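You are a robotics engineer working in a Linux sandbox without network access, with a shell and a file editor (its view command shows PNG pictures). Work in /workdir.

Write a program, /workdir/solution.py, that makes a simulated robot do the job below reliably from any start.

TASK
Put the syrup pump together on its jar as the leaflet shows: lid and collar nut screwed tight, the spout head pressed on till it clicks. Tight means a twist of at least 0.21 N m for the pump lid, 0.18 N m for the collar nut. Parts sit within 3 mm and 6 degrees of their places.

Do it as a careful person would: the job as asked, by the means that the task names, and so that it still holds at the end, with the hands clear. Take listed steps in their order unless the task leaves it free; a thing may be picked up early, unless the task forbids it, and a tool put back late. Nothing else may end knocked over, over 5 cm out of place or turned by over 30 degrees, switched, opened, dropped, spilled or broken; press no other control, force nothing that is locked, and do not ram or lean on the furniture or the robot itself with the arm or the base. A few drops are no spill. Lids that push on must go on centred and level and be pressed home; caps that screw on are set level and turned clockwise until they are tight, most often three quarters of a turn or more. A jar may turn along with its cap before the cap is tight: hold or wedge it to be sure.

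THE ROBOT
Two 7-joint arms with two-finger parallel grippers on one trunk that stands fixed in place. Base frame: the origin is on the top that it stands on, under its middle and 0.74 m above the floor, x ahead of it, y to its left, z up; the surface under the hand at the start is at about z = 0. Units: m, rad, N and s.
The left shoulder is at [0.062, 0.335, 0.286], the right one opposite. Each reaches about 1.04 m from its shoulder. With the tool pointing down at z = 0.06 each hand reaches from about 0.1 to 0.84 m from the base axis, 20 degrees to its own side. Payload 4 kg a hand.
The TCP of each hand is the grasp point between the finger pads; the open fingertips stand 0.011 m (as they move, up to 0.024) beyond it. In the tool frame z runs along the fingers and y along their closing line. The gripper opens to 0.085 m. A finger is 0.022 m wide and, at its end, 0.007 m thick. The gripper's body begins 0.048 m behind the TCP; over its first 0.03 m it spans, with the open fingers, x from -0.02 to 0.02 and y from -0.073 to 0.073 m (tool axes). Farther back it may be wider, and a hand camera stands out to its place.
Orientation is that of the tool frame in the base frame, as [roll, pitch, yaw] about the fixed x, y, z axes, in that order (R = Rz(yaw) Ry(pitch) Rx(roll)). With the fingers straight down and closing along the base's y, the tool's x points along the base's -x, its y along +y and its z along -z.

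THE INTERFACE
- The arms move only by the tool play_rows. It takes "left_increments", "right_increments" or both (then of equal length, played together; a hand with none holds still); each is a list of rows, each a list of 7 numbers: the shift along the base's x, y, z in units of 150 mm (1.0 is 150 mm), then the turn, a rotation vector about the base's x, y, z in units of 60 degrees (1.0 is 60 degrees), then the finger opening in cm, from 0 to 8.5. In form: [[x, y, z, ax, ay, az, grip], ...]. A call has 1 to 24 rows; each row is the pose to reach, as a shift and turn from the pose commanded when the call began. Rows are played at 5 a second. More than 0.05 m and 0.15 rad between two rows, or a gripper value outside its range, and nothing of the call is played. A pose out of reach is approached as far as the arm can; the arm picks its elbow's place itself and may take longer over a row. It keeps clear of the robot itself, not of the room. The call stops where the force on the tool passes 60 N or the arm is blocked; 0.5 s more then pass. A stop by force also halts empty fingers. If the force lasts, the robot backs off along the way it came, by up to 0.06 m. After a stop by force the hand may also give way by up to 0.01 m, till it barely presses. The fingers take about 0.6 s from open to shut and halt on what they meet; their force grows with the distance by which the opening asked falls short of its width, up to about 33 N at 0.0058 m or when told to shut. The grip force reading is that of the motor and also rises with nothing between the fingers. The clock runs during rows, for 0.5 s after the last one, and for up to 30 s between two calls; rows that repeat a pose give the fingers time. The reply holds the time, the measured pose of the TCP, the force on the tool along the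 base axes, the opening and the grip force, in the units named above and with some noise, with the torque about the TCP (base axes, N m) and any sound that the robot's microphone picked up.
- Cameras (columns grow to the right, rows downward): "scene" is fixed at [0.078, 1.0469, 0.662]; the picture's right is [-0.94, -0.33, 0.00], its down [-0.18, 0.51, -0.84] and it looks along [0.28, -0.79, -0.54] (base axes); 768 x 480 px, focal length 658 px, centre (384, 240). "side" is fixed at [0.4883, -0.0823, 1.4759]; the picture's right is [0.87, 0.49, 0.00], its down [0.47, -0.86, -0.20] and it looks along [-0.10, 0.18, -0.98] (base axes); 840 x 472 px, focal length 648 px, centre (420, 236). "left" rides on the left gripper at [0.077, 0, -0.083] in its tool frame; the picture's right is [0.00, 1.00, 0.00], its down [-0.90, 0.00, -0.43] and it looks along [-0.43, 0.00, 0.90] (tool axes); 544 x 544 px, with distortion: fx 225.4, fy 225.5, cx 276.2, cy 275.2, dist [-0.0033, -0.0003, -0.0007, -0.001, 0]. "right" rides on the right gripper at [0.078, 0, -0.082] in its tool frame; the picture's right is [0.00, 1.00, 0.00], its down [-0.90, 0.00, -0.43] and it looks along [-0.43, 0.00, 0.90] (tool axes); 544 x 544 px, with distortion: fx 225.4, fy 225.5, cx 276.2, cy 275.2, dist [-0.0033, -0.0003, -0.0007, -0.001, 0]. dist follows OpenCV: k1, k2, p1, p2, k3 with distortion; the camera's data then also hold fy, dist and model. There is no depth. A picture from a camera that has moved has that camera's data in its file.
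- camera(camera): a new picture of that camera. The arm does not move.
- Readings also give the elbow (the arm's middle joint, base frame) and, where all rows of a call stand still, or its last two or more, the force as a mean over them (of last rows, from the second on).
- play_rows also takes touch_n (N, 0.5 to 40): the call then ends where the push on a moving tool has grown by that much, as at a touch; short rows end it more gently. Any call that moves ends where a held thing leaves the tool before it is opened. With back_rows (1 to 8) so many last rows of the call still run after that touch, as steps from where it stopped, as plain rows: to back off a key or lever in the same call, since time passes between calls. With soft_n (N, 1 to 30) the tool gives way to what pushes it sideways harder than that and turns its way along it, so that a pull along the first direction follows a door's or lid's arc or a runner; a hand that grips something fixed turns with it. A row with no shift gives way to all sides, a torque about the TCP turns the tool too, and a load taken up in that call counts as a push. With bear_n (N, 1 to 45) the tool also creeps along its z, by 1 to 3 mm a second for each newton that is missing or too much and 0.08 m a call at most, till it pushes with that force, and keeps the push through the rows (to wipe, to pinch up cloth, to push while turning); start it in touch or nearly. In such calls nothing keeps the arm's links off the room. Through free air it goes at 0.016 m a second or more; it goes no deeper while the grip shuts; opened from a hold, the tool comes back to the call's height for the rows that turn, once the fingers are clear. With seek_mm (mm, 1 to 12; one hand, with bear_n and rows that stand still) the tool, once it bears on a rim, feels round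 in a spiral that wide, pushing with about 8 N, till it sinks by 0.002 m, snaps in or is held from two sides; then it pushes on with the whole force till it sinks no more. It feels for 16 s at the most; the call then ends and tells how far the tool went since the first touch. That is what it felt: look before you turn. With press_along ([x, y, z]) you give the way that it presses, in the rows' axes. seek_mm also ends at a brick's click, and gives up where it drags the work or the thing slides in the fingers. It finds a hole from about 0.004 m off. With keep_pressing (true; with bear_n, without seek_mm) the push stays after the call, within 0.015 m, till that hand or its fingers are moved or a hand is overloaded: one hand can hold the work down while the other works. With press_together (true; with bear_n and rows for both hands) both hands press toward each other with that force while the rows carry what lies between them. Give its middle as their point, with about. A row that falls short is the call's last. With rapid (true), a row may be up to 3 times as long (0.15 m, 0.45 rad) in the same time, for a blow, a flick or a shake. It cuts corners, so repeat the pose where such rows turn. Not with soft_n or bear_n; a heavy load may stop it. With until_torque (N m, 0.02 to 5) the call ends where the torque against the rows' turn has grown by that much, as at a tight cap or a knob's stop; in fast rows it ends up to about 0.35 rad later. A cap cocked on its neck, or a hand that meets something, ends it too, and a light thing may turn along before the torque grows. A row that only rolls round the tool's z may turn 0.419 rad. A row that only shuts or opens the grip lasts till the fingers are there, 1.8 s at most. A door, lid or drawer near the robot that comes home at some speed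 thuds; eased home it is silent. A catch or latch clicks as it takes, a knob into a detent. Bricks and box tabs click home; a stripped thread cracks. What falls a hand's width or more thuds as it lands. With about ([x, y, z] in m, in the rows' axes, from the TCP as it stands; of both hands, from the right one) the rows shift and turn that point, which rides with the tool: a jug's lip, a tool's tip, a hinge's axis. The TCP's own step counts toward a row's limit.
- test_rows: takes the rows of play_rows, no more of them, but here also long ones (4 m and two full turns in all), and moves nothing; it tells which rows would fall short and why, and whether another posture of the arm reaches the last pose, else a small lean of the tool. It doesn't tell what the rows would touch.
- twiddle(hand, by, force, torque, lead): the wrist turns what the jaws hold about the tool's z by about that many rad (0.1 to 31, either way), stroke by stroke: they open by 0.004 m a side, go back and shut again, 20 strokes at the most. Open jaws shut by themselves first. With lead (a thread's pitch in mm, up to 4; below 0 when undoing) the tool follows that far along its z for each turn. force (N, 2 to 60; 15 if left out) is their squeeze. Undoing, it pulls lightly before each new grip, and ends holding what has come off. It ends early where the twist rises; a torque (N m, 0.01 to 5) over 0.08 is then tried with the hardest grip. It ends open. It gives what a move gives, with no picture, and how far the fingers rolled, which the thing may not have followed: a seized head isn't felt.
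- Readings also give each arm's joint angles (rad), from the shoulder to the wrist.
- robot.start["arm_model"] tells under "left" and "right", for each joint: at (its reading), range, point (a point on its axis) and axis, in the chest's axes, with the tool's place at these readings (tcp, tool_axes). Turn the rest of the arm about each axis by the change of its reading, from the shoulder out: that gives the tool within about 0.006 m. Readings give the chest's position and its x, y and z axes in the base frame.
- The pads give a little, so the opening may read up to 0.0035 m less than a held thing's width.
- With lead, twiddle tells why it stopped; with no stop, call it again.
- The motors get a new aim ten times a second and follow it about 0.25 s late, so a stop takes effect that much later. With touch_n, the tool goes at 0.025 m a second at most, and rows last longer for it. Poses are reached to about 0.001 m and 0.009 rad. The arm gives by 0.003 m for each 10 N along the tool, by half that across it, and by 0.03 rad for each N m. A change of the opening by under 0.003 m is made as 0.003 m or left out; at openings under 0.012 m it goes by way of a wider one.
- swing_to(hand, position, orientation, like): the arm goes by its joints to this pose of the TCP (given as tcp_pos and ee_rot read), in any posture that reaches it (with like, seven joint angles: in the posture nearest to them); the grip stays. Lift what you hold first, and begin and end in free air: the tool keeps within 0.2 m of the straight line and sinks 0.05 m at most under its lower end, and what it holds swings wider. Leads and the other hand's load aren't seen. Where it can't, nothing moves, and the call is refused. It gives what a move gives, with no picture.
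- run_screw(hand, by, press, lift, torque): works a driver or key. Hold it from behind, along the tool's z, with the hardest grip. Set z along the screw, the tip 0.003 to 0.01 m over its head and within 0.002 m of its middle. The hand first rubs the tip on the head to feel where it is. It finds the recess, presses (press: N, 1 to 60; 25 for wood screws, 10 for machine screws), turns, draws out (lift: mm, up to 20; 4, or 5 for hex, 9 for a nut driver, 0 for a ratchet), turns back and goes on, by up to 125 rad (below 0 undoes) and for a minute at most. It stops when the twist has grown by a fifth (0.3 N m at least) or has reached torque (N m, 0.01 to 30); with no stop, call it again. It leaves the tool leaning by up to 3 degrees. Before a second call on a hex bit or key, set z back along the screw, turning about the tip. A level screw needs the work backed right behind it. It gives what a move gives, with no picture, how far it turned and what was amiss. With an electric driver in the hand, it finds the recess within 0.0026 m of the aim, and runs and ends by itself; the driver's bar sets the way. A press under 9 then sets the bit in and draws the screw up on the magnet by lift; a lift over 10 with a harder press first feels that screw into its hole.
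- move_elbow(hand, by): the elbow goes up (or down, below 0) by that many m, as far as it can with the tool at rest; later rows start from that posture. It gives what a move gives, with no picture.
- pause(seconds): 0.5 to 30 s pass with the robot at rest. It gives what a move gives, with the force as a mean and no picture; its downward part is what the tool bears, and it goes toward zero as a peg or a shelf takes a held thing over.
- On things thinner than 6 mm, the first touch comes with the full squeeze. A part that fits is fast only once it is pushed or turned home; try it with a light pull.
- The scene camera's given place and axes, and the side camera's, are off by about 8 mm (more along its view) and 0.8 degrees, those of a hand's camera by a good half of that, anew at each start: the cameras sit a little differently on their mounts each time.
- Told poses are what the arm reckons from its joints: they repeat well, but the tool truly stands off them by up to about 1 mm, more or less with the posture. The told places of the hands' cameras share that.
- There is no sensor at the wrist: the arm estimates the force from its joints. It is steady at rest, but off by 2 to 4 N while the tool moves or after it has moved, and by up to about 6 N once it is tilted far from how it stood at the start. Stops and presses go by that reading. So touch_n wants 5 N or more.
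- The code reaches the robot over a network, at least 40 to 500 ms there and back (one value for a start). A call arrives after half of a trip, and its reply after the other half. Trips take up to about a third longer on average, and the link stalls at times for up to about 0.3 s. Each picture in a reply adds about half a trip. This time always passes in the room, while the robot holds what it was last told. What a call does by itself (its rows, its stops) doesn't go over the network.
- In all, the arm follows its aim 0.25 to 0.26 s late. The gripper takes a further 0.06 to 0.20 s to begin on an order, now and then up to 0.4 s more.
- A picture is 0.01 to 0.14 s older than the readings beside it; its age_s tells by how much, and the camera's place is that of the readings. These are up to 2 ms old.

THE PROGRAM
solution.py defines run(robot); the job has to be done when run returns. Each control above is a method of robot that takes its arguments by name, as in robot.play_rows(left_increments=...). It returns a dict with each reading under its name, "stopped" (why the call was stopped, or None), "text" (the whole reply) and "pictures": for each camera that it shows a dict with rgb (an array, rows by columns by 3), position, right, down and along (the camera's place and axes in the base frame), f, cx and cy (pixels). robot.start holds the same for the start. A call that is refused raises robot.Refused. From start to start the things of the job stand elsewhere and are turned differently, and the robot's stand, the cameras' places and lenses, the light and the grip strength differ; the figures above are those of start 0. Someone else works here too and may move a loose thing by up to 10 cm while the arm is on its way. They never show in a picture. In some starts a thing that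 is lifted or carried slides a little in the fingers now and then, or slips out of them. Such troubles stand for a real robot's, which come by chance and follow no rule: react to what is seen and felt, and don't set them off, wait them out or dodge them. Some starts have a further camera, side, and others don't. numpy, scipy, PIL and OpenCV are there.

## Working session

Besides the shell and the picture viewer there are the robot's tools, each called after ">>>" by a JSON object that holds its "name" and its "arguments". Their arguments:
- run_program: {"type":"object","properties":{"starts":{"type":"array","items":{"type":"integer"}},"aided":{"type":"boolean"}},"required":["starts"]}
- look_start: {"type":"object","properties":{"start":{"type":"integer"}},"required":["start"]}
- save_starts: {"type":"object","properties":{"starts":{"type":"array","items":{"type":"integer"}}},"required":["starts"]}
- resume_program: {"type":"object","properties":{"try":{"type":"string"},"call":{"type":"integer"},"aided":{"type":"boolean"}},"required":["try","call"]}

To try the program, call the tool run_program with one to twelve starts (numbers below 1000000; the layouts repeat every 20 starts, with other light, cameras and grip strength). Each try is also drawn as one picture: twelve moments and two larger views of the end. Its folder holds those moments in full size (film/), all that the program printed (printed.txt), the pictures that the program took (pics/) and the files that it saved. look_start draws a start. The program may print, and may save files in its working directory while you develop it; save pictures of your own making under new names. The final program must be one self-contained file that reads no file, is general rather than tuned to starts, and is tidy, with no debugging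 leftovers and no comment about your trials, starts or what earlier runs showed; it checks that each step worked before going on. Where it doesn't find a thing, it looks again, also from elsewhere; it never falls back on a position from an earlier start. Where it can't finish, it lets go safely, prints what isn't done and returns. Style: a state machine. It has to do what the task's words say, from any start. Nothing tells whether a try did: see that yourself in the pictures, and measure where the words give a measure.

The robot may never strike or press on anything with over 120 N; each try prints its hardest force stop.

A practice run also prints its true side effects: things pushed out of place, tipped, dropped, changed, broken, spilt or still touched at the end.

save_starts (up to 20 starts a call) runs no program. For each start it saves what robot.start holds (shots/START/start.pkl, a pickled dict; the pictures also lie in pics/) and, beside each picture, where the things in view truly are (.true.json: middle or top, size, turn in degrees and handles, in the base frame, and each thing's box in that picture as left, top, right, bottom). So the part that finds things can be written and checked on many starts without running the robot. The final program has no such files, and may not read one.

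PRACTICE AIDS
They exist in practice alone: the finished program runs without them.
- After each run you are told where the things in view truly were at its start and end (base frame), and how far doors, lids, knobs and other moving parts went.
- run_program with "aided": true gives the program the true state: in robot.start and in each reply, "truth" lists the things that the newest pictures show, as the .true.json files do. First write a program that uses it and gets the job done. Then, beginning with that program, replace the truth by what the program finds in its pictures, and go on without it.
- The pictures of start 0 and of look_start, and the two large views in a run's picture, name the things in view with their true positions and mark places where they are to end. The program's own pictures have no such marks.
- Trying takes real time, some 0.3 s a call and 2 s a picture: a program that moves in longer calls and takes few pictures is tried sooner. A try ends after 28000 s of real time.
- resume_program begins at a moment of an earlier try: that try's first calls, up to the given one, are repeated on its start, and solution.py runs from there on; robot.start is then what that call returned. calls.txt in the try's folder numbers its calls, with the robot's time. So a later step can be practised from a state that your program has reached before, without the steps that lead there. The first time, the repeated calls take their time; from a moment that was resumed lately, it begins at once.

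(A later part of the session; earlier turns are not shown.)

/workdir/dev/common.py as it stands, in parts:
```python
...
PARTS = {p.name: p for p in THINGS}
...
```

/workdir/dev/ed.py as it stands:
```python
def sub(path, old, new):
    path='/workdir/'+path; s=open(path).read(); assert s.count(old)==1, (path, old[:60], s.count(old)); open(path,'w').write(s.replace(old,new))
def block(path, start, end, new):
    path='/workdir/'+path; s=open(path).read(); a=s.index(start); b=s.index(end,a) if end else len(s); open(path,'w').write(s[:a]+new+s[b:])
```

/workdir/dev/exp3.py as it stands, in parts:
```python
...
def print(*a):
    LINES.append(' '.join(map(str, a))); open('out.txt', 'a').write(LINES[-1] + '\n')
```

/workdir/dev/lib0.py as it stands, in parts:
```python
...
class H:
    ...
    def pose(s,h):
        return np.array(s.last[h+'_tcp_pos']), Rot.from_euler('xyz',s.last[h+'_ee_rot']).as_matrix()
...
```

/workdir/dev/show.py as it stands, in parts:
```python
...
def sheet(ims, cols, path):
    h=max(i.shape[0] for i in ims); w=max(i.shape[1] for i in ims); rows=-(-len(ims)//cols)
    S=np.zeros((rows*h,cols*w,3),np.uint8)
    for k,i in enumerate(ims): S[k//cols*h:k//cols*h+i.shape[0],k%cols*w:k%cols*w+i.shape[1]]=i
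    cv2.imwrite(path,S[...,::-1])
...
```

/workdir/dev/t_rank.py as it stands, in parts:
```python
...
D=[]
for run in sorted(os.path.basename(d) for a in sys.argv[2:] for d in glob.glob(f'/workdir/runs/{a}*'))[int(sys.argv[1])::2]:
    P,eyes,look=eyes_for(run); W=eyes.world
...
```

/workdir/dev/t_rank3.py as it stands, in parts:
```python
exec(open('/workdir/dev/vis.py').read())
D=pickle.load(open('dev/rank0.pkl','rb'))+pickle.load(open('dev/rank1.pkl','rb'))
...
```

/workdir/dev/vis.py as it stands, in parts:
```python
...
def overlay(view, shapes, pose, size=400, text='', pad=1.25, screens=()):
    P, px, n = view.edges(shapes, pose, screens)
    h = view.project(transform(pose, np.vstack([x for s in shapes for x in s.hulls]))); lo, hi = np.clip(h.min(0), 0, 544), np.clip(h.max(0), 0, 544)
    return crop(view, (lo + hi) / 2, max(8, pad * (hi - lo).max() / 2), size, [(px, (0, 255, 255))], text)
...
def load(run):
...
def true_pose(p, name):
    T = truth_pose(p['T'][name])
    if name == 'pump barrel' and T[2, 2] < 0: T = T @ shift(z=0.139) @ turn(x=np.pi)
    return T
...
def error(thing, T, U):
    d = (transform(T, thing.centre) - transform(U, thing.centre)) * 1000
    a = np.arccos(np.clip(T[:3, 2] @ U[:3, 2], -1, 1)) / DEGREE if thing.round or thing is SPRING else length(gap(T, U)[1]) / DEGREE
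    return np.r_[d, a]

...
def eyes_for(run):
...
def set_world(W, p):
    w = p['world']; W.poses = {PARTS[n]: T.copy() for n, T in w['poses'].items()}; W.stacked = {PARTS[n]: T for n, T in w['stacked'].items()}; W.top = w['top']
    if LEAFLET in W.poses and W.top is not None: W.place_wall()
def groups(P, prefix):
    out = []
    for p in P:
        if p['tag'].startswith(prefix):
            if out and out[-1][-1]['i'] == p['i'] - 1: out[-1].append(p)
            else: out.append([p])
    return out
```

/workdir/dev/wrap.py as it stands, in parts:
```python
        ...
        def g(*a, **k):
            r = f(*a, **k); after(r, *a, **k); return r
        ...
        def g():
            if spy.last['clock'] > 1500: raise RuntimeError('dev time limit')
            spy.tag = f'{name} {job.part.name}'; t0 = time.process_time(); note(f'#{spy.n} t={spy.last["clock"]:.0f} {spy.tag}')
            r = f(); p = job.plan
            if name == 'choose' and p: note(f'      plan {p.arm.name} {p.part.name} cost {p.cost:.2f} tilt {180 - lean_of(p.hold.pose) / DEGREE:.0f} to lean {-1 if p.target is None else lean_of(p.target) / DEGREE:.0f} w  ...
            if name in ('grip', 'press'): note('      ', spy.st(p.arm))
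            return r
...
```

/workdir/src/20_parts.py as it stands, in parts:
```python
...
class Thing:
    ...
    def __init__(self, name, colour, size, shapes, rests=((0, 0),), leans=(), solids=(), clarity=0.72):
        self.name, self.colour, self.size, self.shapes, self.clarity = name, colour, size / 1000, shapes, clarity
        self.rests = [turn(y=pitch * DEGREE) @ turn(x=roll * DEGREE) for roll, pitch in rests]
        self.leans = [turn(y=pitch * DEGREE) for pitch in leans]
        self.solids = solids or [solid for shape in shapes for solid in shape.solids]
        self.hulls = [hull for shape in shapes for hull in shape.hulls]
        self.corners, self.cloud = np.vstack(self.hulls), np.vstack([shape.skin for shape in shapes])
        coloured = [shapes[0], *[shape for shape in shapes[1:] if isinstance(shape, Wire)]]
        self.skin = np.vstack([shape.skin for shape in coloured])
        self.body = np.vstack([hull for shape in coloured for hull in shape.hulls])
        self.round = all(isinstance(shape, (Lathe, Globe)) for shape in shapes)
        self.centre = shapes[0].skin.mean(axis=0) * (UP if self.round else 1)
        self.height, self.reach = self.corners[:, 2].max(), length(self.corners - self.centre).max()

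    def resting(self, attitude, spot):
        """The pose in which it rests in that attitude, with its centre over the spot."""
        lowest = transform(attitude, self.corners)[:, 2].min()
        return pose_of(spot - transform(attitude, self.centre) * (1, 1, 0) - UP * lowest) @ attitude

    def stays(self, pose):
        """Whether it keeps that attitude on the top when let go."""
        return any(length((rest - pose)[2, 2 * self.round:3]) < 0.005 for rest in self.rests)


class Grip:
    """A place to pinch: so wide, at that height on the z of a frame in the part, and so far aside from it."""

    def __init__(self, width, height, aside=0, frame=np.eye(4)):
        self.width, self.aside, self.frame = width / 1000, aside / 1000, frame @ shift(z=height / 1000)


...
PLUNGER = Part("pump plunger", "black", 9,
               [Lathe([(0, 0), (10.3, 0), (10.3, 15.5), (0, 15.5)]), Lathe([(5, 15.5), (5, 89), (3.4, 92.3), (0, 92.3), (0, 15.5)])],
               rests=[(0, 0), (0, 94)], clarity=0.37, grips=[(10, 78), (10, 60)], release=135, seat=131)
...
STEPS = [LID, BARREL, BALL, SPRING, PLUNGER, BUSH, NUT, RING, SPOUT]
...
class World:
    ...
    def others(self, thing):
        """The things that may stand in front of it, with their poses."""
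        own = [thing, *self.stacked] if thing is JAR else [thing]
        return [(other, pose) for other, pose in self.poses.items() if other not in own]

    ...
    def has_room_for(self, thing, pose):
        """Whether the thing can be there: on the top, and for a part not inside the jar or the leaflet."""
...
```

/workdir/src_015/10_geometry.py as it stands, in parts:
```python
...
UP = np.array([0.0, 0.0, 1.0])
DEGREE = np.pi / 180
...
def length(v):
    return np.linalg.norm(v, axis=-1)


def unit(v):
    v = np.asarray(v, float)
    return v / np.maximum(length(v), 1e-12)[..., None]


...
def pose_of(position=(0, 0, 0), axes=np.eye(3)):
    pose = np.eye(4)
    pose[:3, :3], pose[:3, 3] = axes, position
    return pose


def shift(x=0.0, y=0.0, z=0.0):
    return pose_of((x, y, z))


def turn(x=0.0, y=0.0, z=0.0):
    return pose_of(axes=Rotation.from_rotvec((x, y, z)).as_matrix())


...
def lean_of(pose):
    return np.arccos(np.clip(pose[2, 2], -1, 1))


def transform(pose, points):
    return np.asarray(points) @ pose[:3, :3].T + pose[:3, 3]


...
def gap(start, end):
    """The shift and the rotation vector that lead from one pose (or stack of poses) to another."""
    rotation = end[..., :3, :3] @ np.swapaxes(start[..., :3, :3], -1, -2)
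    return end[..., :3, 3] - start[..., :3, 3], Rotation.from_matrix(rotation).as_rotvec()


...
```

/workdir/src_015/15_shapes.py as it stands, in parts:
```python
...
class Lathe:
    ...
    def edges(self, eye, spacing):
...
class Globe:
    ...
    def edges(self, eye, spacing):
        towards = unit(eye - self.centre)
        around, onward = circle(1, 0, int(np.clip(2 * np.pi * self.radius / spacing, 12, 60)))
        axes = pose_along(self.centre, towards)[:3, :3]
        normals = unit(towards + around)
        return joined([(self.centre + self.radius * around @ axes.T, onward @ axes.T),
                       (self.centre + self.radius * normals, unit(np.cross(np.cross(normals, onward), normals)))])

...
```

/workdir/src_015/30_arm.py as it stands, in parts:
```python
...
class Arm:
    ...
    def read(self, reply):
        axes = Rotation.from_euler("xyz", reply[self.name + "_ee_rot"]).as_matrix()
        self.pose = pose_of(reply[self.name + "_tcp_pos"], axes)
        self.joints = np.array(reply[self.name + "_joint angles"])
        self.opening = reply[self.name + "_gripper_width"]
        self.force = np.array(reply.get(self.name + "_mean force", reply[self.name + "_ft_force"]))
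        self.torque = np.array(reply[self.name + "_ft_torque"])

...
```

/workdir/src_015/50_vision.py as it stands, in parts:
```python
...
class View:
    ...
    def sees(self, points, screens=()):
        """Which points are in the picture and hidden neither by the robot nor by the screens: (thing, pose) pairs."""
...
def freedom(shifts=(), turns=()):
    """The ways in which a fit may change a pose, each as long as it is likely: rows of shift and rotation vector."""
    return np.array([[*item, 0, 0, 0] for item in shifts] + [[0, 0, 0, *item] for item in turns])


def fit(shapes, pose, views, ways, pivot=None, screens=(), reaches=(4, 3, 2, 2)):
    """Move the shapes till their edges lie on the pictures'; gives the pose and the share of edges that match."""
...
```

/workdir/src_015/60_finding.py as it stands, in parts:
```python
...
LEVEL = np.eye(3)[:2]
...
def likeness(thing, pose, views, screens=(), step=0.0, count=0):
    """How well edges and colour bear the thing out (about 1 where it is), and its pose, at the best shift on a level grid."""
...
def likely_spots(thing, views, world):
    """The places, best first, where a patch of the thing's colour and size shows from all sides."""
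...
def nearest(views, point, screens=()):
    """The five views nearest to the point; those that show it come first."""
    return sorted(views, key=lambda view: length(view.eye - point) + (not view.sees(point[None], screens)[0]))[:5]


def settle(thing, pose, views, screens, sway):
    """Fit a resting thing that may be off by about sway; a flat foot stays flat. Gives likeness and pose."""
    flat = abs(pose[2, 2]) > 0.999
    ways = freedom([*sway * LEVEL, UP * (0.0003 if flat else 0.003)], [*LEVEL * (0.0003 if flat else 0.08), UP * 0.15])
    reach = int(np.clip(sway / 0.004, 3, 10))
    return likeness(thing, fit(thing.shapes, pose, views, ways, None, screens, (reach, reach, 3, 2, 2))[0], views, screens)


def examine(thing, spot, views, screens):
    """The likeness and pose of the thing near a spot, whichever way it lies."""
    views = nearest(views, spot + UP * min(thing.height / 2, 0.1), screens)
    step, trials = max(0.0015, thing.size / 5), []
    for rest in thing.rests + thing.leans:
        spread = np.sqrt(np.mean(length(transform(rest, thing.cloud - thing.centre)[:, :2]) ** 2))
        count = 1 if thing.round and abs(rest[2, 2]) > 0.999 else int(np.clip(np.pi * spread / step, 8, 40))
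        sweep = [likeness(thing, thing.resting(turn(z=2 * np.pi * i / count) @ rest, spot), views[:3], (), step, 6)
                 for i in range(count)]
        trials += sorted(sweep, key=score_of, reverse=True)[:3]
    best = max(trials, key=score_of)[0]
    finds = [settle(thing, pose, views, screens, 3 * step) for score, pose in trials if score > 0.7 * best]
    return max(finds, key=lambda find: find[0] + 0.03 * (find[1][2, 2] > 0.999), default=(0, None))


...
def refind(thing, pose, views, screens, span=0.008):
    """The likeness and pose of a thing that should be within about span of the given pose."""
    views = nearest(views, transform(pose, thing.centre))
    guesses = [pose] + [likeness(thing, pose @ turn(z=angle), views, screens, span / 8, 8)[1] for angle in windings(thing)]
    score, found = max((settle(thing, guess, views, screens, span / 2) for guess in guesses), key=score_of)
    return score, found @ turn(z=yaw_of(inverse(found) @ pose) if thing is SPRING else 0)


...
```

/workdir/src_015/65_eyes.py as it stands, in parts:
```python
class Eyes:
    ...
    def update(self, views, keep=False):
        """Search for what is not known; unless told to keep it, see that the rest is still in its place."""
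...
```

View /workdir/view/s.png

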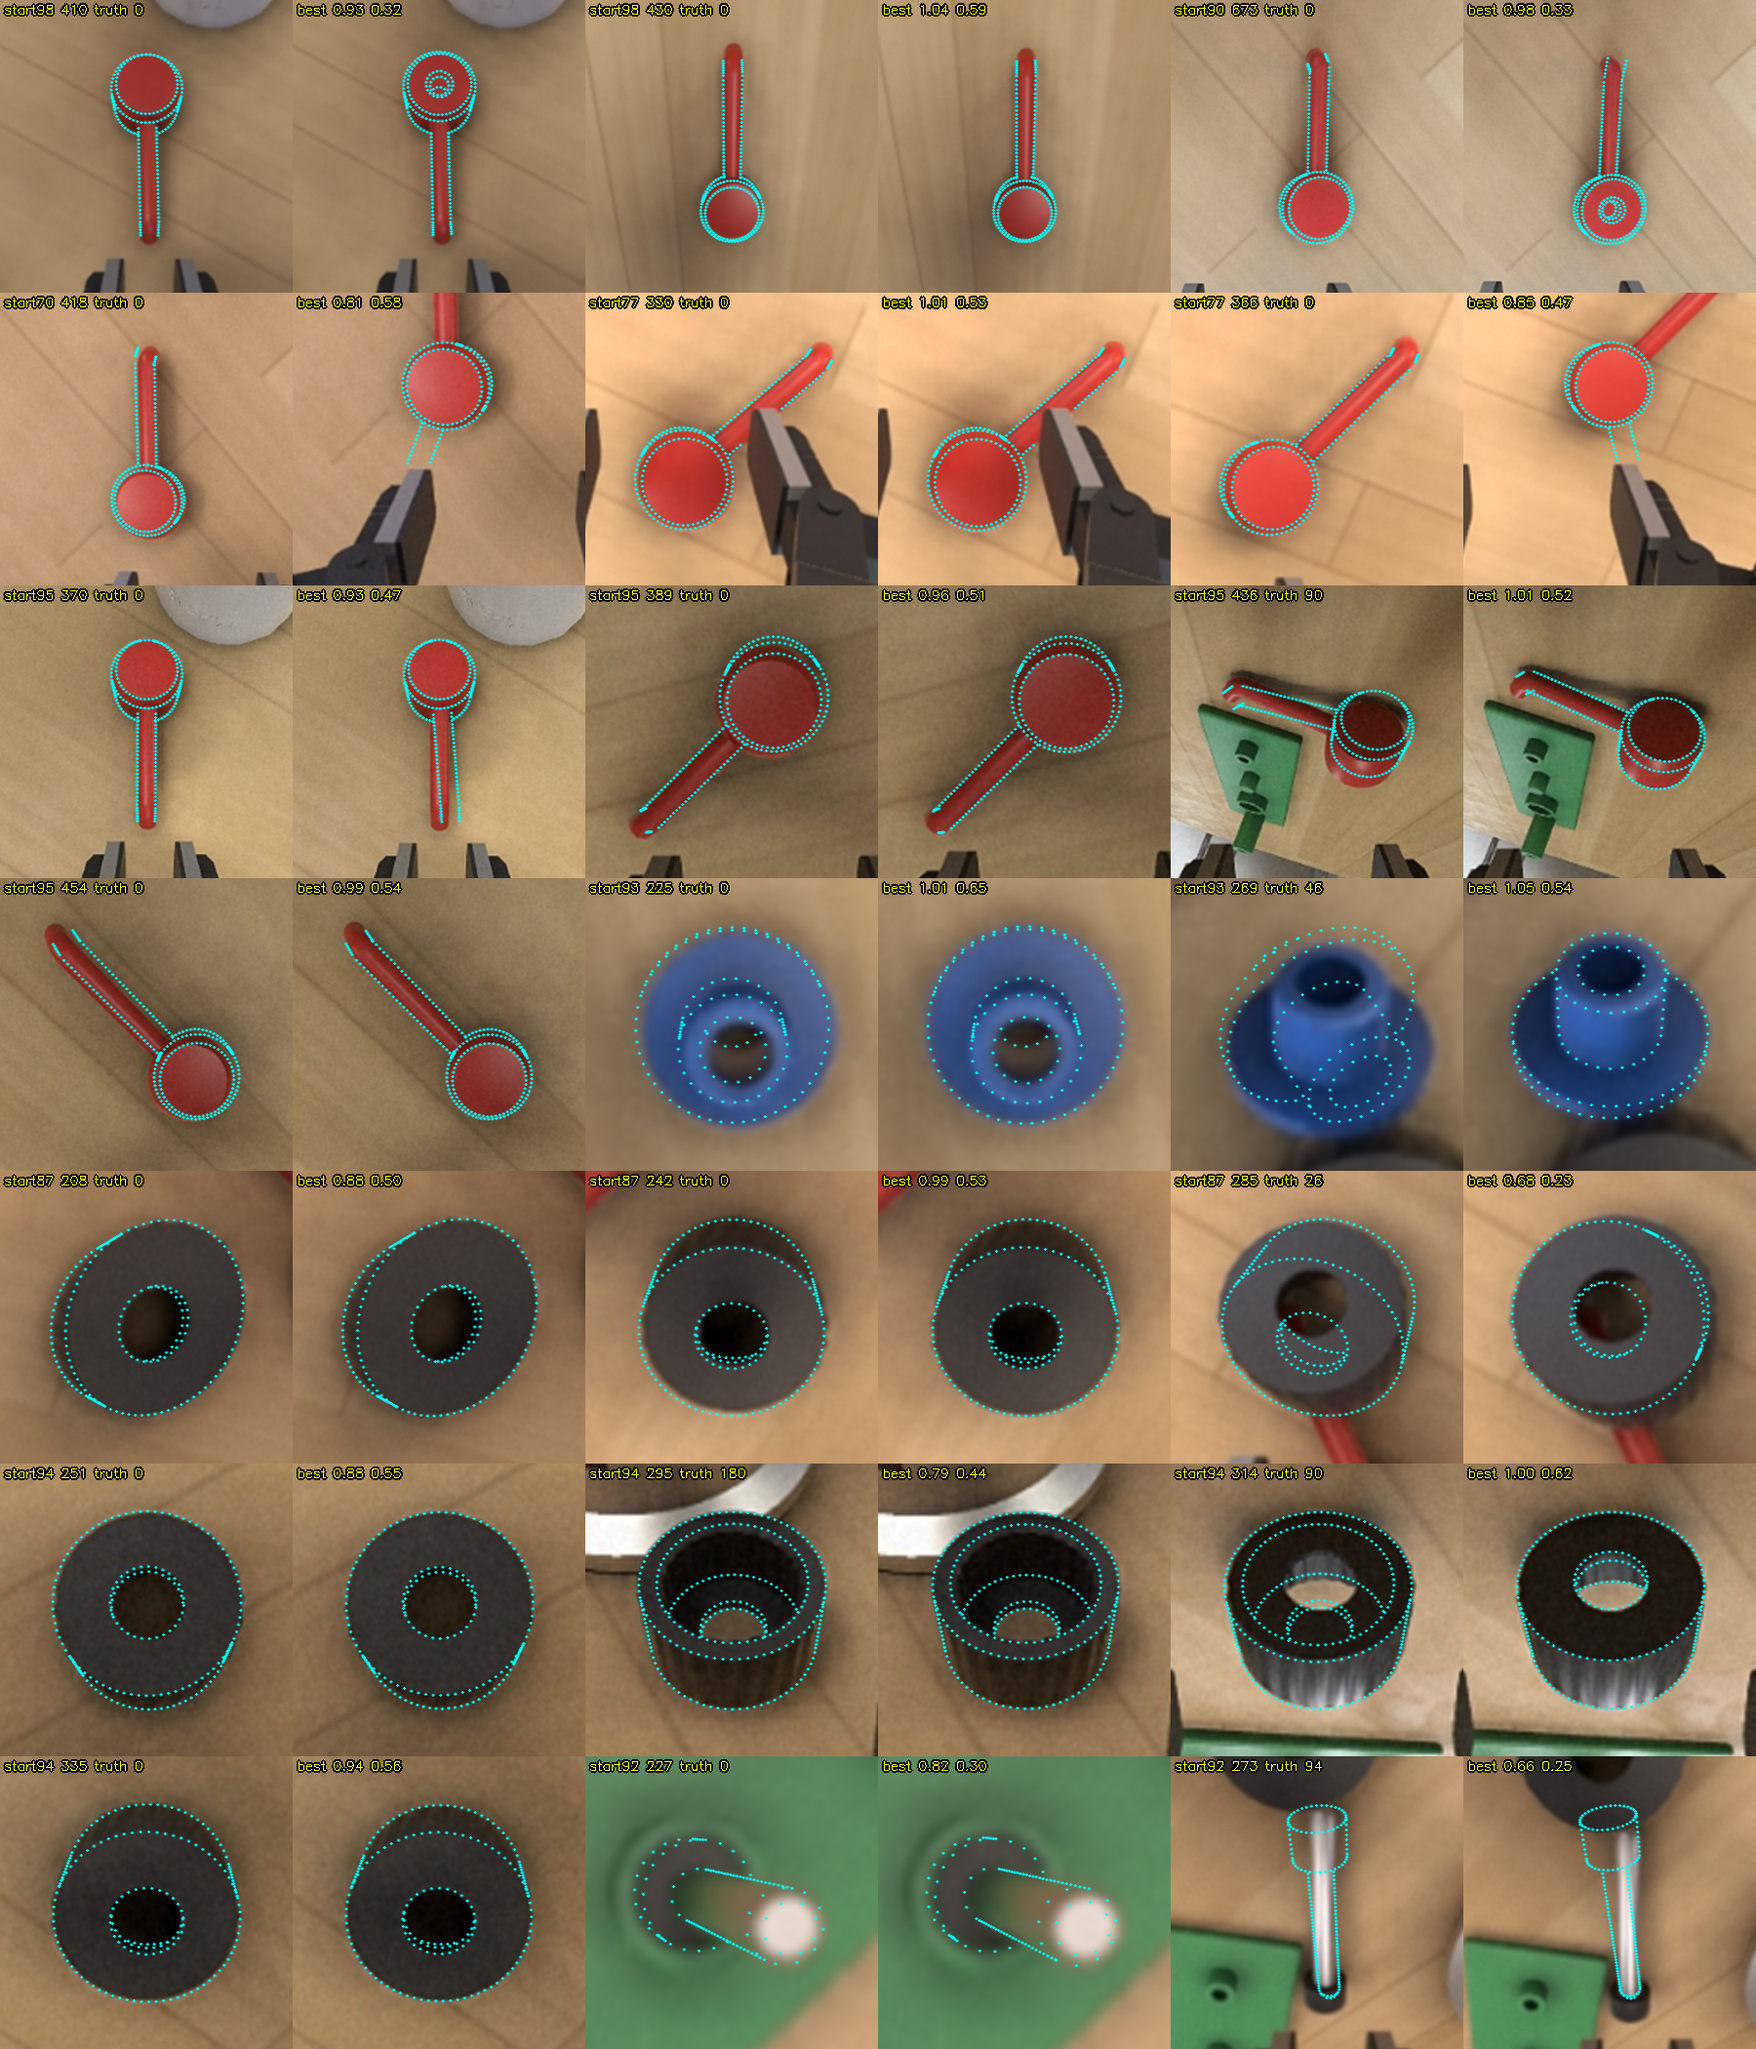

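```bash
cd /workdir && cat > /tmp/e.py <<'E'
exec(open('/workdir/dev/ed.py').read())
P='src/20_parts.py'
block(P,"    def stays(self, pose):","class Grip:",'''    def levelled(self, pose):
        """The pose turned about its centre into the nearest of the ways in which it can lie."""
        up, ups = pose[2, :3], np.array([rest[2, :3] for rest in self.rests])
        if self.spins:
            ups[:, :2] = np.outer(length(ups[:, :2]), unit(up[:2] + 1e-9))
        nearest_up = ups[np.argmax(ups @ up)]
        rotation = unit(np.cross(nearest_up, up)) * np.arccos(min(1, nearest_up @ up))
        return pose @ pose_of(self.centre) @ turn(*rotation) @ pose_of(-self.centre)

    def stays(self, pose):
        """Whether it keeps that attitude on the top when let go."""
        return length(gap(pose, self.levelled(pose))[1]) < 0.01

    def lowest(self, pose):
        return transform(pose, self.corners)[:, 2].min()


''')
sub(P,'''        lowest = transform(attitude, self.corners)[:, 2].min()
        return pose_of(spot - transform(attitude, self.centre) * (1, 1, 0) - UP * lowest) @ attitude''',
'''        return pose_of(spot - transform(attitude, self.centre) * (1, 1, 0) - UP * self.lowest(attitude)) @ attitude''')
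sub(P,'''        self.round = all(isinstance(shape, (Lathe, Globe)) for shape in shapes)
        self.centre = shapes[0].skin.mean(axis=0) * (UP if self.round else 1)''',
'''        self.round = all(isinstance(shape, (Lathe, Globe)) for shape in shapes)
        self.spins = self.round or len(shapes) == 1
        self.centre = shapes[0].skin.mean(axis=0) * (UP if self.spins else 1)''')
F='src/60_finding.py'
block(F,"def settle(","def examine(",'''def sharpness(thing, pose, views, screens):
    """The share of the thing's edges that lie right on edges of the pictures."""
    return fit(thing.shapes, pose, views, freedom(0.0003 * np.eye(3)), None, screens, (2,))[1]


def settle(thing, pose, views, screens, sway):
    """Fit a thing that may be off by about sway, as it would rest and, unless it stands, also free to lean.

    Gives its merit, which ranks poses against each other, its likeness and its pose.
    """
    levelled, reach, finds = thing.levelled(pose), int(np.clip(sway / 0.004, 3, 10)), []
    floor = thing.lowest(pose) * (thing.lowest(pose) > 0.004)
    guesses = [(shift(z=floor - thing.lowest(levelled)) @ levelled, 0)] + [(pose, 1)] * (abs(pose[2, 2]) < 0.9999)
    for guess, loose in guesses:
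        ways = freedom([*sway * LEVEL, UP * (0.003 if loose else 0.0003)], [*LEVEL * (0.08 if loose else 0.0003), UP * 0.15])
        found, match = fit(thing.shapes, guess, views, ways, None, screens, (reach, reach, 3, 2, 2))
        score = likeness(thing, found, views, screens)[0]
        finds.append((score + match - loose * (0.06 + 25 * max(0, -thing.lowest(found))), score, found))
    return max(finds, key=score_of)


''')
sub(F,"""    return max(finds, key=lambda find: find[0] + 0.03 * (find[1][2, 2] > 0.999), default=(0, None))""",
"""    return max(finds, key=lambda find: find[0] + 0.03 * (find[2][2, 2] > 0.999), default=(0, 0, None))""")
sub(F,"""    score, found = max((settle(thing, guess, views, screens, span / 2) for guess in guesses), key=score_of)
    return score, found @""","""    merit, score, found = max((settle(thing, guess, views, screens, span / 2) for guess in guesses), key=score_of)
    return merit, score, found @""")
E
python3 /tmp/e.py
cat > dev/t_cand.py <<'E'
"""All candidate finds of all parts in all surveys: merit, likeness, edge count, error."""
exec(open('/workdir/dev/vis.py').read())
D=[]
for run in sorted(os.path.basename(d) for a in sys.argv[2:] for d in glob.glob(f'/workdir/runs/{a}*'))[int(sys.argv[1])::2]:
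    P,eyes,look=eyes_for(run); W=eyes.world
    for gi,S in enumerate(groups(P,'survey')+groups(P,'search')):
        V=[look(p) for p in S]; TT={}
        for p in S: TT.update(p['T'])
        nxt=P[S[-1]['i']+1] if S[-1]['i']+1<len(P) else S[0]
        if nxt['world']['top'] is None: continue
        set_world(W,nxt); cur=PARTS[S[0]['tag'].partition(' ')[2]]
        for th in STEPS:
            if th in W.stacked and th is not cur or th.name not in TT: continue
            if gi and th is not cur: continue
            U=true_pose(dict(T=TT),th.name); scr=W.others(th)
            for k,spot in enumerate(islice(likely_spots(th,V,W),5)):
                m,s,T=examine(th,spot,V,scr)
                if not s: continue
                N=nearest(V,transform(T,th.centre),scr)
                D.append(dict(run=run,gi=gi,name=th.name,k=k,m=m,s=s,T=T,room=W.has_room_for(th,T),tilt=TT[th.name]['tilt'],lean=lean_of(T)/DEGREE,
                    d=1000*length(transform(T,UP*th.height/2)-transform(U,UP*th.height/2)),n=sum(len(v.edges(th.shapes,T,scr)[0]) for v in N)))
    print(run,len(D),flush=True)
    pickle.dump(D,open(f'/workdir/dev/cand{sys.argv[1]}.pkl','wb'))
E
export OMP_NUM_THREADS=1; (python3 dev/t_cand.py 0 013 014 015 > /tmp/r0.txt 2>&1 &) ; time timeout 570 python3 dev/t_cand.py 1 013 014 015 | tail -1; tail -1 /tmp/r0.txt
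```

```text
TypeError: can't multiply sequence by non-int of type 'numpy.bool'
Traceback (most recent call last):
  File "/workdir/dev/t_cand.py", line 17, in <module>
    m,s,T=examine(th,spot,V,scr)
          ~~~~~~~^^^^^^^^^^^^^^^
  File "/workdir/src/60_finding.py", line 133, in examine
    finds = [settle(thing, pose, views, screens, 3 * step) for score, pose in trials if score > 0.7 * best]
             ~~~~~~^^^^^^^^^^^^^^^^^^^^^^^^^^^^^^^^^^^^^^^
  File "/workdir/src/60_finding.py", line 113, in settle
    guesses = [(shift(z=floor - thing.lowest(levelled)) @ levelled, 0)] + [(pose, 1)] * (abs(pose[2, 2]) < 0.9999)
                                                                          ~~~~~~~~~~~~^~~~~~~~~~~~~~~~~~~~~~~~~~~~
TypeError: can't multiply sequence by non-int of type 'numpy.bool'

real	0m1.833s
user	0m1.466s
sys	0m0.324s
```

```bash
cd /workdir && cat > /tmp/e.py <<'E'
exec(open('/workdir/dev/ed.py').read())
F='src/60_finding.py'
sub(F,"""    guesses = [(shift(z=floor - thing.lowest(levelled)) @ levelled, 0)] + [(pose, 1)] * (abs(pose[2, 2]) < 0.9999)
    for guess, loose in guesses:
""","""    for loose in (False, True) if abs(pose[2, 2]) < 0.999 else (False,):
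        guess = pose if loose else shift(z=floor - thing.lowest(levelled)) @ levelled
""")
E
python3 /tmp/e.py
export OMP_NUM_THREADS=1; (python3 dev/t_cand.py 0 013 014 015 > /tmp/r0.txt 2>&1 &) ; time timeout 570 python3 dev/t_cand.py 1 013 014 015 | tail -1; tail -1 /tmp/r0.txt
```

```text
015_start87 606
015_start88 599
real	9m30.019s
user	9m23.574s
sys	0m1.815s
```

```bash
cd /workdir && export OMP_NUM_THREADS=1; cp dev/cand1.pkl dev/cand2.pkl; timeout 400 python3 dev/t_cand.py 1 015_start88 015_start89 015_start9 | tail -1; tail -1 /tmp/r0.txt
cat > dev/t_cand2.py <<'E'
import pickle, numpy as np
from collections import defaultdict
D=[d for i in range(3) for d in pickle.load(open(f'dev/cand{i}.pkl','rb'))]
for name in dict.fromkeys(d['name'] for d in D):
    L=[d for d in D if d['name']==name]
    G=defaultdict(list)
    for d in L: G[d['run'],d['gi']].append(d)
    T=[max([d for d in g if d['d']<12],key=lambda d:d['m']) for g in G.values() if any(d['d']<12 for d in g)]
    F=[d for d in L if d['d']>25]
    miss=[(k,g[0]['tilt']) for k,g in G.items() if not any(d['d']<12 for d in g)]
    f=lambda d:f"{d['run'][9:]}.{d['gi']}:s{d['s']:.2f} m{d['m']-d['s']:.2f} n{d['n']} t{d['tilt']}/{d['lean']:.0f}{'' if d['room'] else 'X'}"
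    print(name,len(T),'median s %.2f m %.2f'%(np.median([d['s'] for d in T]),np.median([d['m']-d['s'] for d in T])),'miss',miss)
    print('   weak true ',' | '.join(f(d) for d in sorted(T,key=lambda d:d['m'])[:5]))
    print('   best false',' | '.join(f(d) for d in sorted(F,key=lambda d:-d['m'])[:6]))
E
python3 dev/t_cand2.py
```

```text
015_start98 224
015_start95 754
pump lid 47 median s 1.04 m 0.56 miss [(('014_start80', 1), 60)]
   weak true  73.0:s0.82 m0.39 n494 t0/0 | 98.0:s0.96 m0.40 n748 t0/0 | 81.0:s0.92 m0.44 n795 t0/0 | 83.0:s0.94 m0.42 n638 t0/0 | 92.0:s0.94 m0.46 n542 t0/0
   best false 68.0:s0.81 m0.68 n121 t0/105X | 89.3:s0.76 m0.73 n84 t6/107 | 89.2:s0.76 m0.72 n82 t6/107 | 89.1:s0.74 m0.71 n85 t6/107 | 75.0:s0.69 m0.73 n96 t0/109 | 70.0:s0.68 m0.70 n94 t0/110
pump barrel 40 median s 1.01 m 0.48 miss []
   weak true  98.0:s0.96 m0.35 n571 t87/87 | 79.0:s0.96 m0.37 n531 t88/89 | 61.0:s0.99 m0.34 n513 t81/82 | 73.0:s0.96 m0.39 n554 t87/88 | 81.0:s0.95 m0.41 n485 t81/87
   best false 67.0:s0.79 m0.56 n72 t87/87 | 84.0:s0.64 m0.19 n244 t87/87 | 72.0:s0.63 m0.18 n340 t88/87X | 87.0:s0.61 m0.20 n144 t87/87X | 88.0:s0.60 m0.19 n227 t87/87 | 92.0:s0.60 m0.18 n348 t88/87X
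valve ball 39 median s 1.09 m 0.26 miss []
   weak true  73.0:s0.76 m0.24 n120 t0/0 | 95.0:s0.79 m0.27 n120 t0/0 | 84.0:s0.85 m0.25 n110 t72/0 | 98.0:s0.93 m0.18 n120 t0/0 | 83.0:s0.91 m0.24 n96 t0/0
   best false 64.0:s0.84 m0.21 n58 t72/0X | 90.0:s0.80 m0.24 n55 t0/0X | 81.0:s0.81 m0.23 n69 t0/0X | 65.0:s0.78 m0.22 n62 t0/0X | 74.0:s0.80 m0.20 n98 t0/0X | 69.0:s0.80 m0.20 n102 t0/0
pump spring 43 median s 1.00 m 0.29 miss [(('015_start90', 2), 90), (('015_start90', 3), 90)]
   weak true  90.4:s0.54 m0.20 n766 t90/90 | 90.5:s0.56 m0.20 n759 t90/90 | 90.6:s0.57 m0.21 n768 t90/90 | 90.8:s0.60 m0.23 n802 t90/90 | 90.9:s0.61 m0.25 n542 t90/90
   best false 80.0:s0.70 m0.14 n703 t0/90 | 71.0:s0.66 m0.18 n710 t0/90 | 62.0:s0.70 m0.11 n618 t0/0 | 71.0:s0.66 m0.14 n783 t0/90 | 80.0:s0.64 m0.15 n715 t0/90 | 90.8:s0.65 m0.13 n605 t90/90
pump plunger 44 median s 0.83 m 0.35 miss [(('015_start89', 4), 30), (('015_start89', 5), 30), (('015_start89', 6), 30), (('015_start89', 7), 30), (('015_start89', 8), 30), (('015_start89', 9), 30), (('015_start89', 10), 30), (('015_start89', 11), 30), (('015_start89', 12), 30), (('015_start89', 13), 30), (('014_start80', 0), 0)]
   weak true  73.0:s0.66 m0.28 n269 t0/0 | 98.0:s0.64 m0.34 n320 t0/0 | 79.0:s0.67 m0.35 n292 t0/0 | 62.0:s0.67 m0.36 n286 t0/0 | 92.0:s0.70 m0.33 n300 t0/0
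   best false 76.0:s1.51 m0.41 n81 t0/89 | 92.1:s1.12 m0.22 n215 t94/94 | 62.0:s1.04 m0.20 n58 t0/94X | 85.2:s1.11 m0.12 n141 t94/94 | 89.4:s1.07 m0.15 n204 t30/94 | 89.4:s1.07 m0.13 n299 t30/94
guide bush 41 median s 1.04 m 0.48 miss [(('013_start71', 1), 0), (('013_start71', 3), 0)]
   weak true  93.2:s0.78 m0.30 n290 t46/51 | 98.0:s0.98 m0.32 n284 t0/0 | 73.0:s0.94 m0.36 n290 t0/0 | 81.0:s0.94 m0.37 n268 t0/0 | 81.1:s0.97 m0.38 n270 t0/0
   best false 71.1:s0.34 m0.37 n25 t0/180 | 71.3:s0.32 m0.36 n42 t0/180 | 71.1:s0.36 m0.32 n56 t0/180 | 71.1:s0.32 m0.26 n22 t0/121 | 71.0:s0.23 m0.21 n83 t0/51 | 71.1:s0.20 m0.20 n196 t0/51
collar nut 42 median s 1.10 m 0.56 miss []
   weak true  87.2:s0.91 m0.34 n350 t26/0 | 73.0:s0.99 m0.39 n360 t0/0 | 94.2:s0.97 m0.45 n456 t180/180 | 98.2:s1.03 m0.40 n351 t0/0 | 98.0:s1.05 m0.41 n354 t0/0
   best false 87.1:s0.83 m0.31 n194 t0/0 | 87.2:s0.83 m0.30 n191 t26/0 | 68.1:s0.79 m0.29 n196 t0/0 | 94.2:s0.78 m0.30 n141 t180/0 | 68.1:s0.79 m0.28 n196 t0/0 | 88.4:s0.77 m0.28 n201 t0/0
portion ring 41 median s 1.05 m 0.54 miss []
   weak true  98.0:s0.93 m0.30 n171 t0/0 | 73.1:s0.92 m0.31 n173 t0/0 | 70.1:s0.98 m0.36 n173 t90/93 | 73.0:s0.98 m0.36 n179 t0/0 | 79.0:s1.00 m0.38 n161 t0/0
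   best false 80.0:s0.36 m0.25 n26 t0/90 | 71.0:s0.26 m0.14 n55 t0/90 | 71.0:s0.18 m0.15 n56 t0/90
spout head 78 median s 1.03 m 0.49 miss []
   weak true  73.2:s0.73 m0.39 n107 t180/180 | 73.4:s0.74 m0.38 n106 t180/180 | 73.3:s0.75 m0.40 n106 t180/180 | 73.5:s0.75 m0.42 n107 t180/180 | 81.0:s0.88 m0.32 n189 t0/0
   best false 77.0:s0.58 m0.18 n101 t0/90 | 94.0:s0.46 m0.23 n443 t0/90 | 95.2:s0.51 m0.17 n439 t90/90 | 62.2:s0.39 m0.28 n260 t0/90X | 74.0:s0.45 m0.22 n427 t0/90 | 65.4:s0.46 m0.20 n470 t0/90
```

```bash
cd /workdir && export OMP_NUM_THREADS=1; pgrep -fa t_cand; cat > dev/t_cand3.py <<'E'
exec(open('/workdir/dev/vis.py').read())
D=[d for i in range(3) for d in pickle.load(open(f'dev/cand{i}.pkl','rb'))]
ims=[]
for run in sorted({d['run'] for d in D}):
    P,eyes,look=eyes_for(run); W=eyes.world
    for gi,S in enumerate(groups(P,'survey')+groups(P,'search')):
        L=[d for d in D if d['run']==run and d['gi']==gi]
        if not L: continue
        V=[look(p) for p in S]; set_world(W,P[S[-1]['i']+1] if S[-1]['i']+1<len(P) else S[0])
        for d in L:
            th=PARTS[d['name']]; scr=W.others(th); N=nearest(V,transform(d['T'],th.centre),scr)
            d['vis']=[v.sees(transform(d['T'],th.cloud),scr).mean() for v in N]; d['C']=transform(d['T'],th.centre)
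            if th is PLUNGER and d['s']>0.95 and d['room'] and (d['d']>25 or d['tilt']>0) and len(ims)<24:
                v=N[int(np.argmax(d['vis']))]; ims.append(overlay(v,th.shapes,d['T'],280,f"{run[9:]}.{gi} d{d['d']:.0f} s{d['s']:.2f} m{d['m']-d['s']:.2f}",pad=1.8,screens=scr))
pickle.dump(D,open('dev/cand.pkl','wb')); sheet(ims,6,'/workdir/view/s.png')
for name in dict.fromkeys(d['name'] for d in D):
    L=[d for d in D if d['name']==name]
    print(name,'true vis sum min',np.sort([sum(d['vis']) for d in L if d['d']<12 and d['s']>0.6])[:4],'max min',np.sort([max(d['vis']) for d in L if d['d']<12 and d['s']>0.6])[:4])
    print('    false',' | '.join(f"s{d['s']:.2f} m{d['m']-d['s']:.2f} v{sum(d['vis']):.1f}/{max(d['vis']):.1f}" for d in sorted([d for d in L if d['d']>25 and d['room']],key=lambda d:-d['m'])[:8]))
E
timeout 550 python3 dev/t_cand3.py
```

```text
pump lid true vis sum min [2.93 2.97 3.15 3.28] max min [0.98 0.98 1.   1.  ]
    false s0.76 m0.73 v0.1/0.1 | s0.76 m0.72 v0.1/0.1 | s0.74 m0.71 v0.1/0.1 | s0.69 m0.73 v0.1/0.1 | s0.68 m0.70 v0.1/0.1 | s0.64 m0.67 v0.1/0.1 | s0.75 m0.52 v1.9/1.0 | s0.62 m0.62 v0.5/0.5
pump barrel true vis sum min [4.35 4.5  4.52 4.53] max min [0.95 0.98 0.98 0.98]
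    false s0.79 m0.56 v0.9/0.9 | s0.64 m0.19 v2.4/1.0 | s0.60 m0.19 v2.5/0.9 | s0.57 m0.20 v3.2/0.9 | s0.56 m0.19 v2.2/0.8 | s0.57 m0.18 v1.9/0.9 | s0.54 m0.21 v1.9/1.0 | s0.62 m0.13 v5.0/1.0
valve ball true vis sum min [3.   4.   4.67 4.83] max min [1. 1. 1. 1.]
    false s0.80 m0.20 v3.3/0.7 | s0.76 m0.20 v3.3/0.7 | s0.75 m0.19 v3.3/0.7 | s0.76 m0.17 v5.0/1.0 | s0.70 m0.21 v2.0/0.7 | s0.73 m0.17 v5.0/1.0 | s0.74 m0.16 v4.2/0.8 | s0.72 m0.18 v4.0/1.0
pump spring true vis sum min [4.   4.7  4.72 4.72] max min [1. 1. 1. 1.]
    false s0.70 m0.14 v5.0/1.0 | s0.66 m0.18 v5.0/1.0 | s0.70 m0.11 v5.0/1.0 | s0.66 m0.14 v5.0/1.0 | s0.64 m0.15 v5.0/1.0 | s0.65 m0.13 v3.0/0.8 | s0.60 m0.18 v1.8/1.0 | s0.63 m0.14 v5.0/1.0
pump plunger true vis sum min [4.   4.15 4.3  4.4 ] max min [0.89 0.91 0.93 0.93]
    false s1.51 m0.41 v0.5/0.1 | s1.12 m0.22 v2.8/0.6 | s1.11 m0.12 v1.3/0.4 | s1.07 m0.15 v2.4/0.6 | s1.07 m0.13 v3.5/0.8 | s1.03 m0.14 v1.2/0.4 | s1.02 m0.14 v1.4/0.4 | s1.01 m0.15 v3.1/0.8
guide bush true vis sum min [4.   4.02 4.47 4.53] max min [1. 1. 1. 1.]
    false s0.34 m0.37 v0.1/0.0 | s0.32 m0.36 v0.1/0.0 | s0.36 m0.32 v0.2/0.1 | s0.32 m0.26 v0.0/0.0 | s0.23 m0.21 v1.6/1.0 | s0.20 m0.20 v1.3/0.3 | s0.20 m0.17 v3.0/1.0 | s0.21 m0.15 v3.5/1.0
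collar nut true vis sum min [4.5  4.65 4.68 4.75] max min [0.98 1.   1.   1.  ]
    false s0.83 m0.31 v1.3/0.4 | s0.83 m0.30 v1.3/0.3 | s0.79 m0.29 v1.4/0.3 | s0.78 m0.30 v1.0/0.3 | s0.79 m0.28 v1.4/0.3 | s0.77 m0.28 v1.4/0.4 | s0.63 m0.25 v1.5/0.4 | s0.63 m0.21 v1.4/0.4
portion ring true vis sum min [4.5  4.67 4.7  4.95] max min [0.98 1.   1.   1.  ]
    false s0.36 m0.25 v1.0/1.0 | s0.26 m0.14 v2.0/1.0 | s0.18 m0.15 v2.0/1.0
spout head true vis sum min [1.84 1.96 1.96 1.96] max min [0.96 0.97 0.98 1.  ]
    false s0.58 m0.18 v1.5/0.9 | s0.46 m0.23 v5.0/1.0 | s0.51 m0.17 v5.0/1.0 | s0.45 m0.22 v4.8/1.0 | s0.46 m0.20 v5.0/1.0 | s0.45 m0.20 v5.0/1.0 | s0.48 m0.18 v4.5/1.0 | s0.44 m0.21 v5.0/1.0
```

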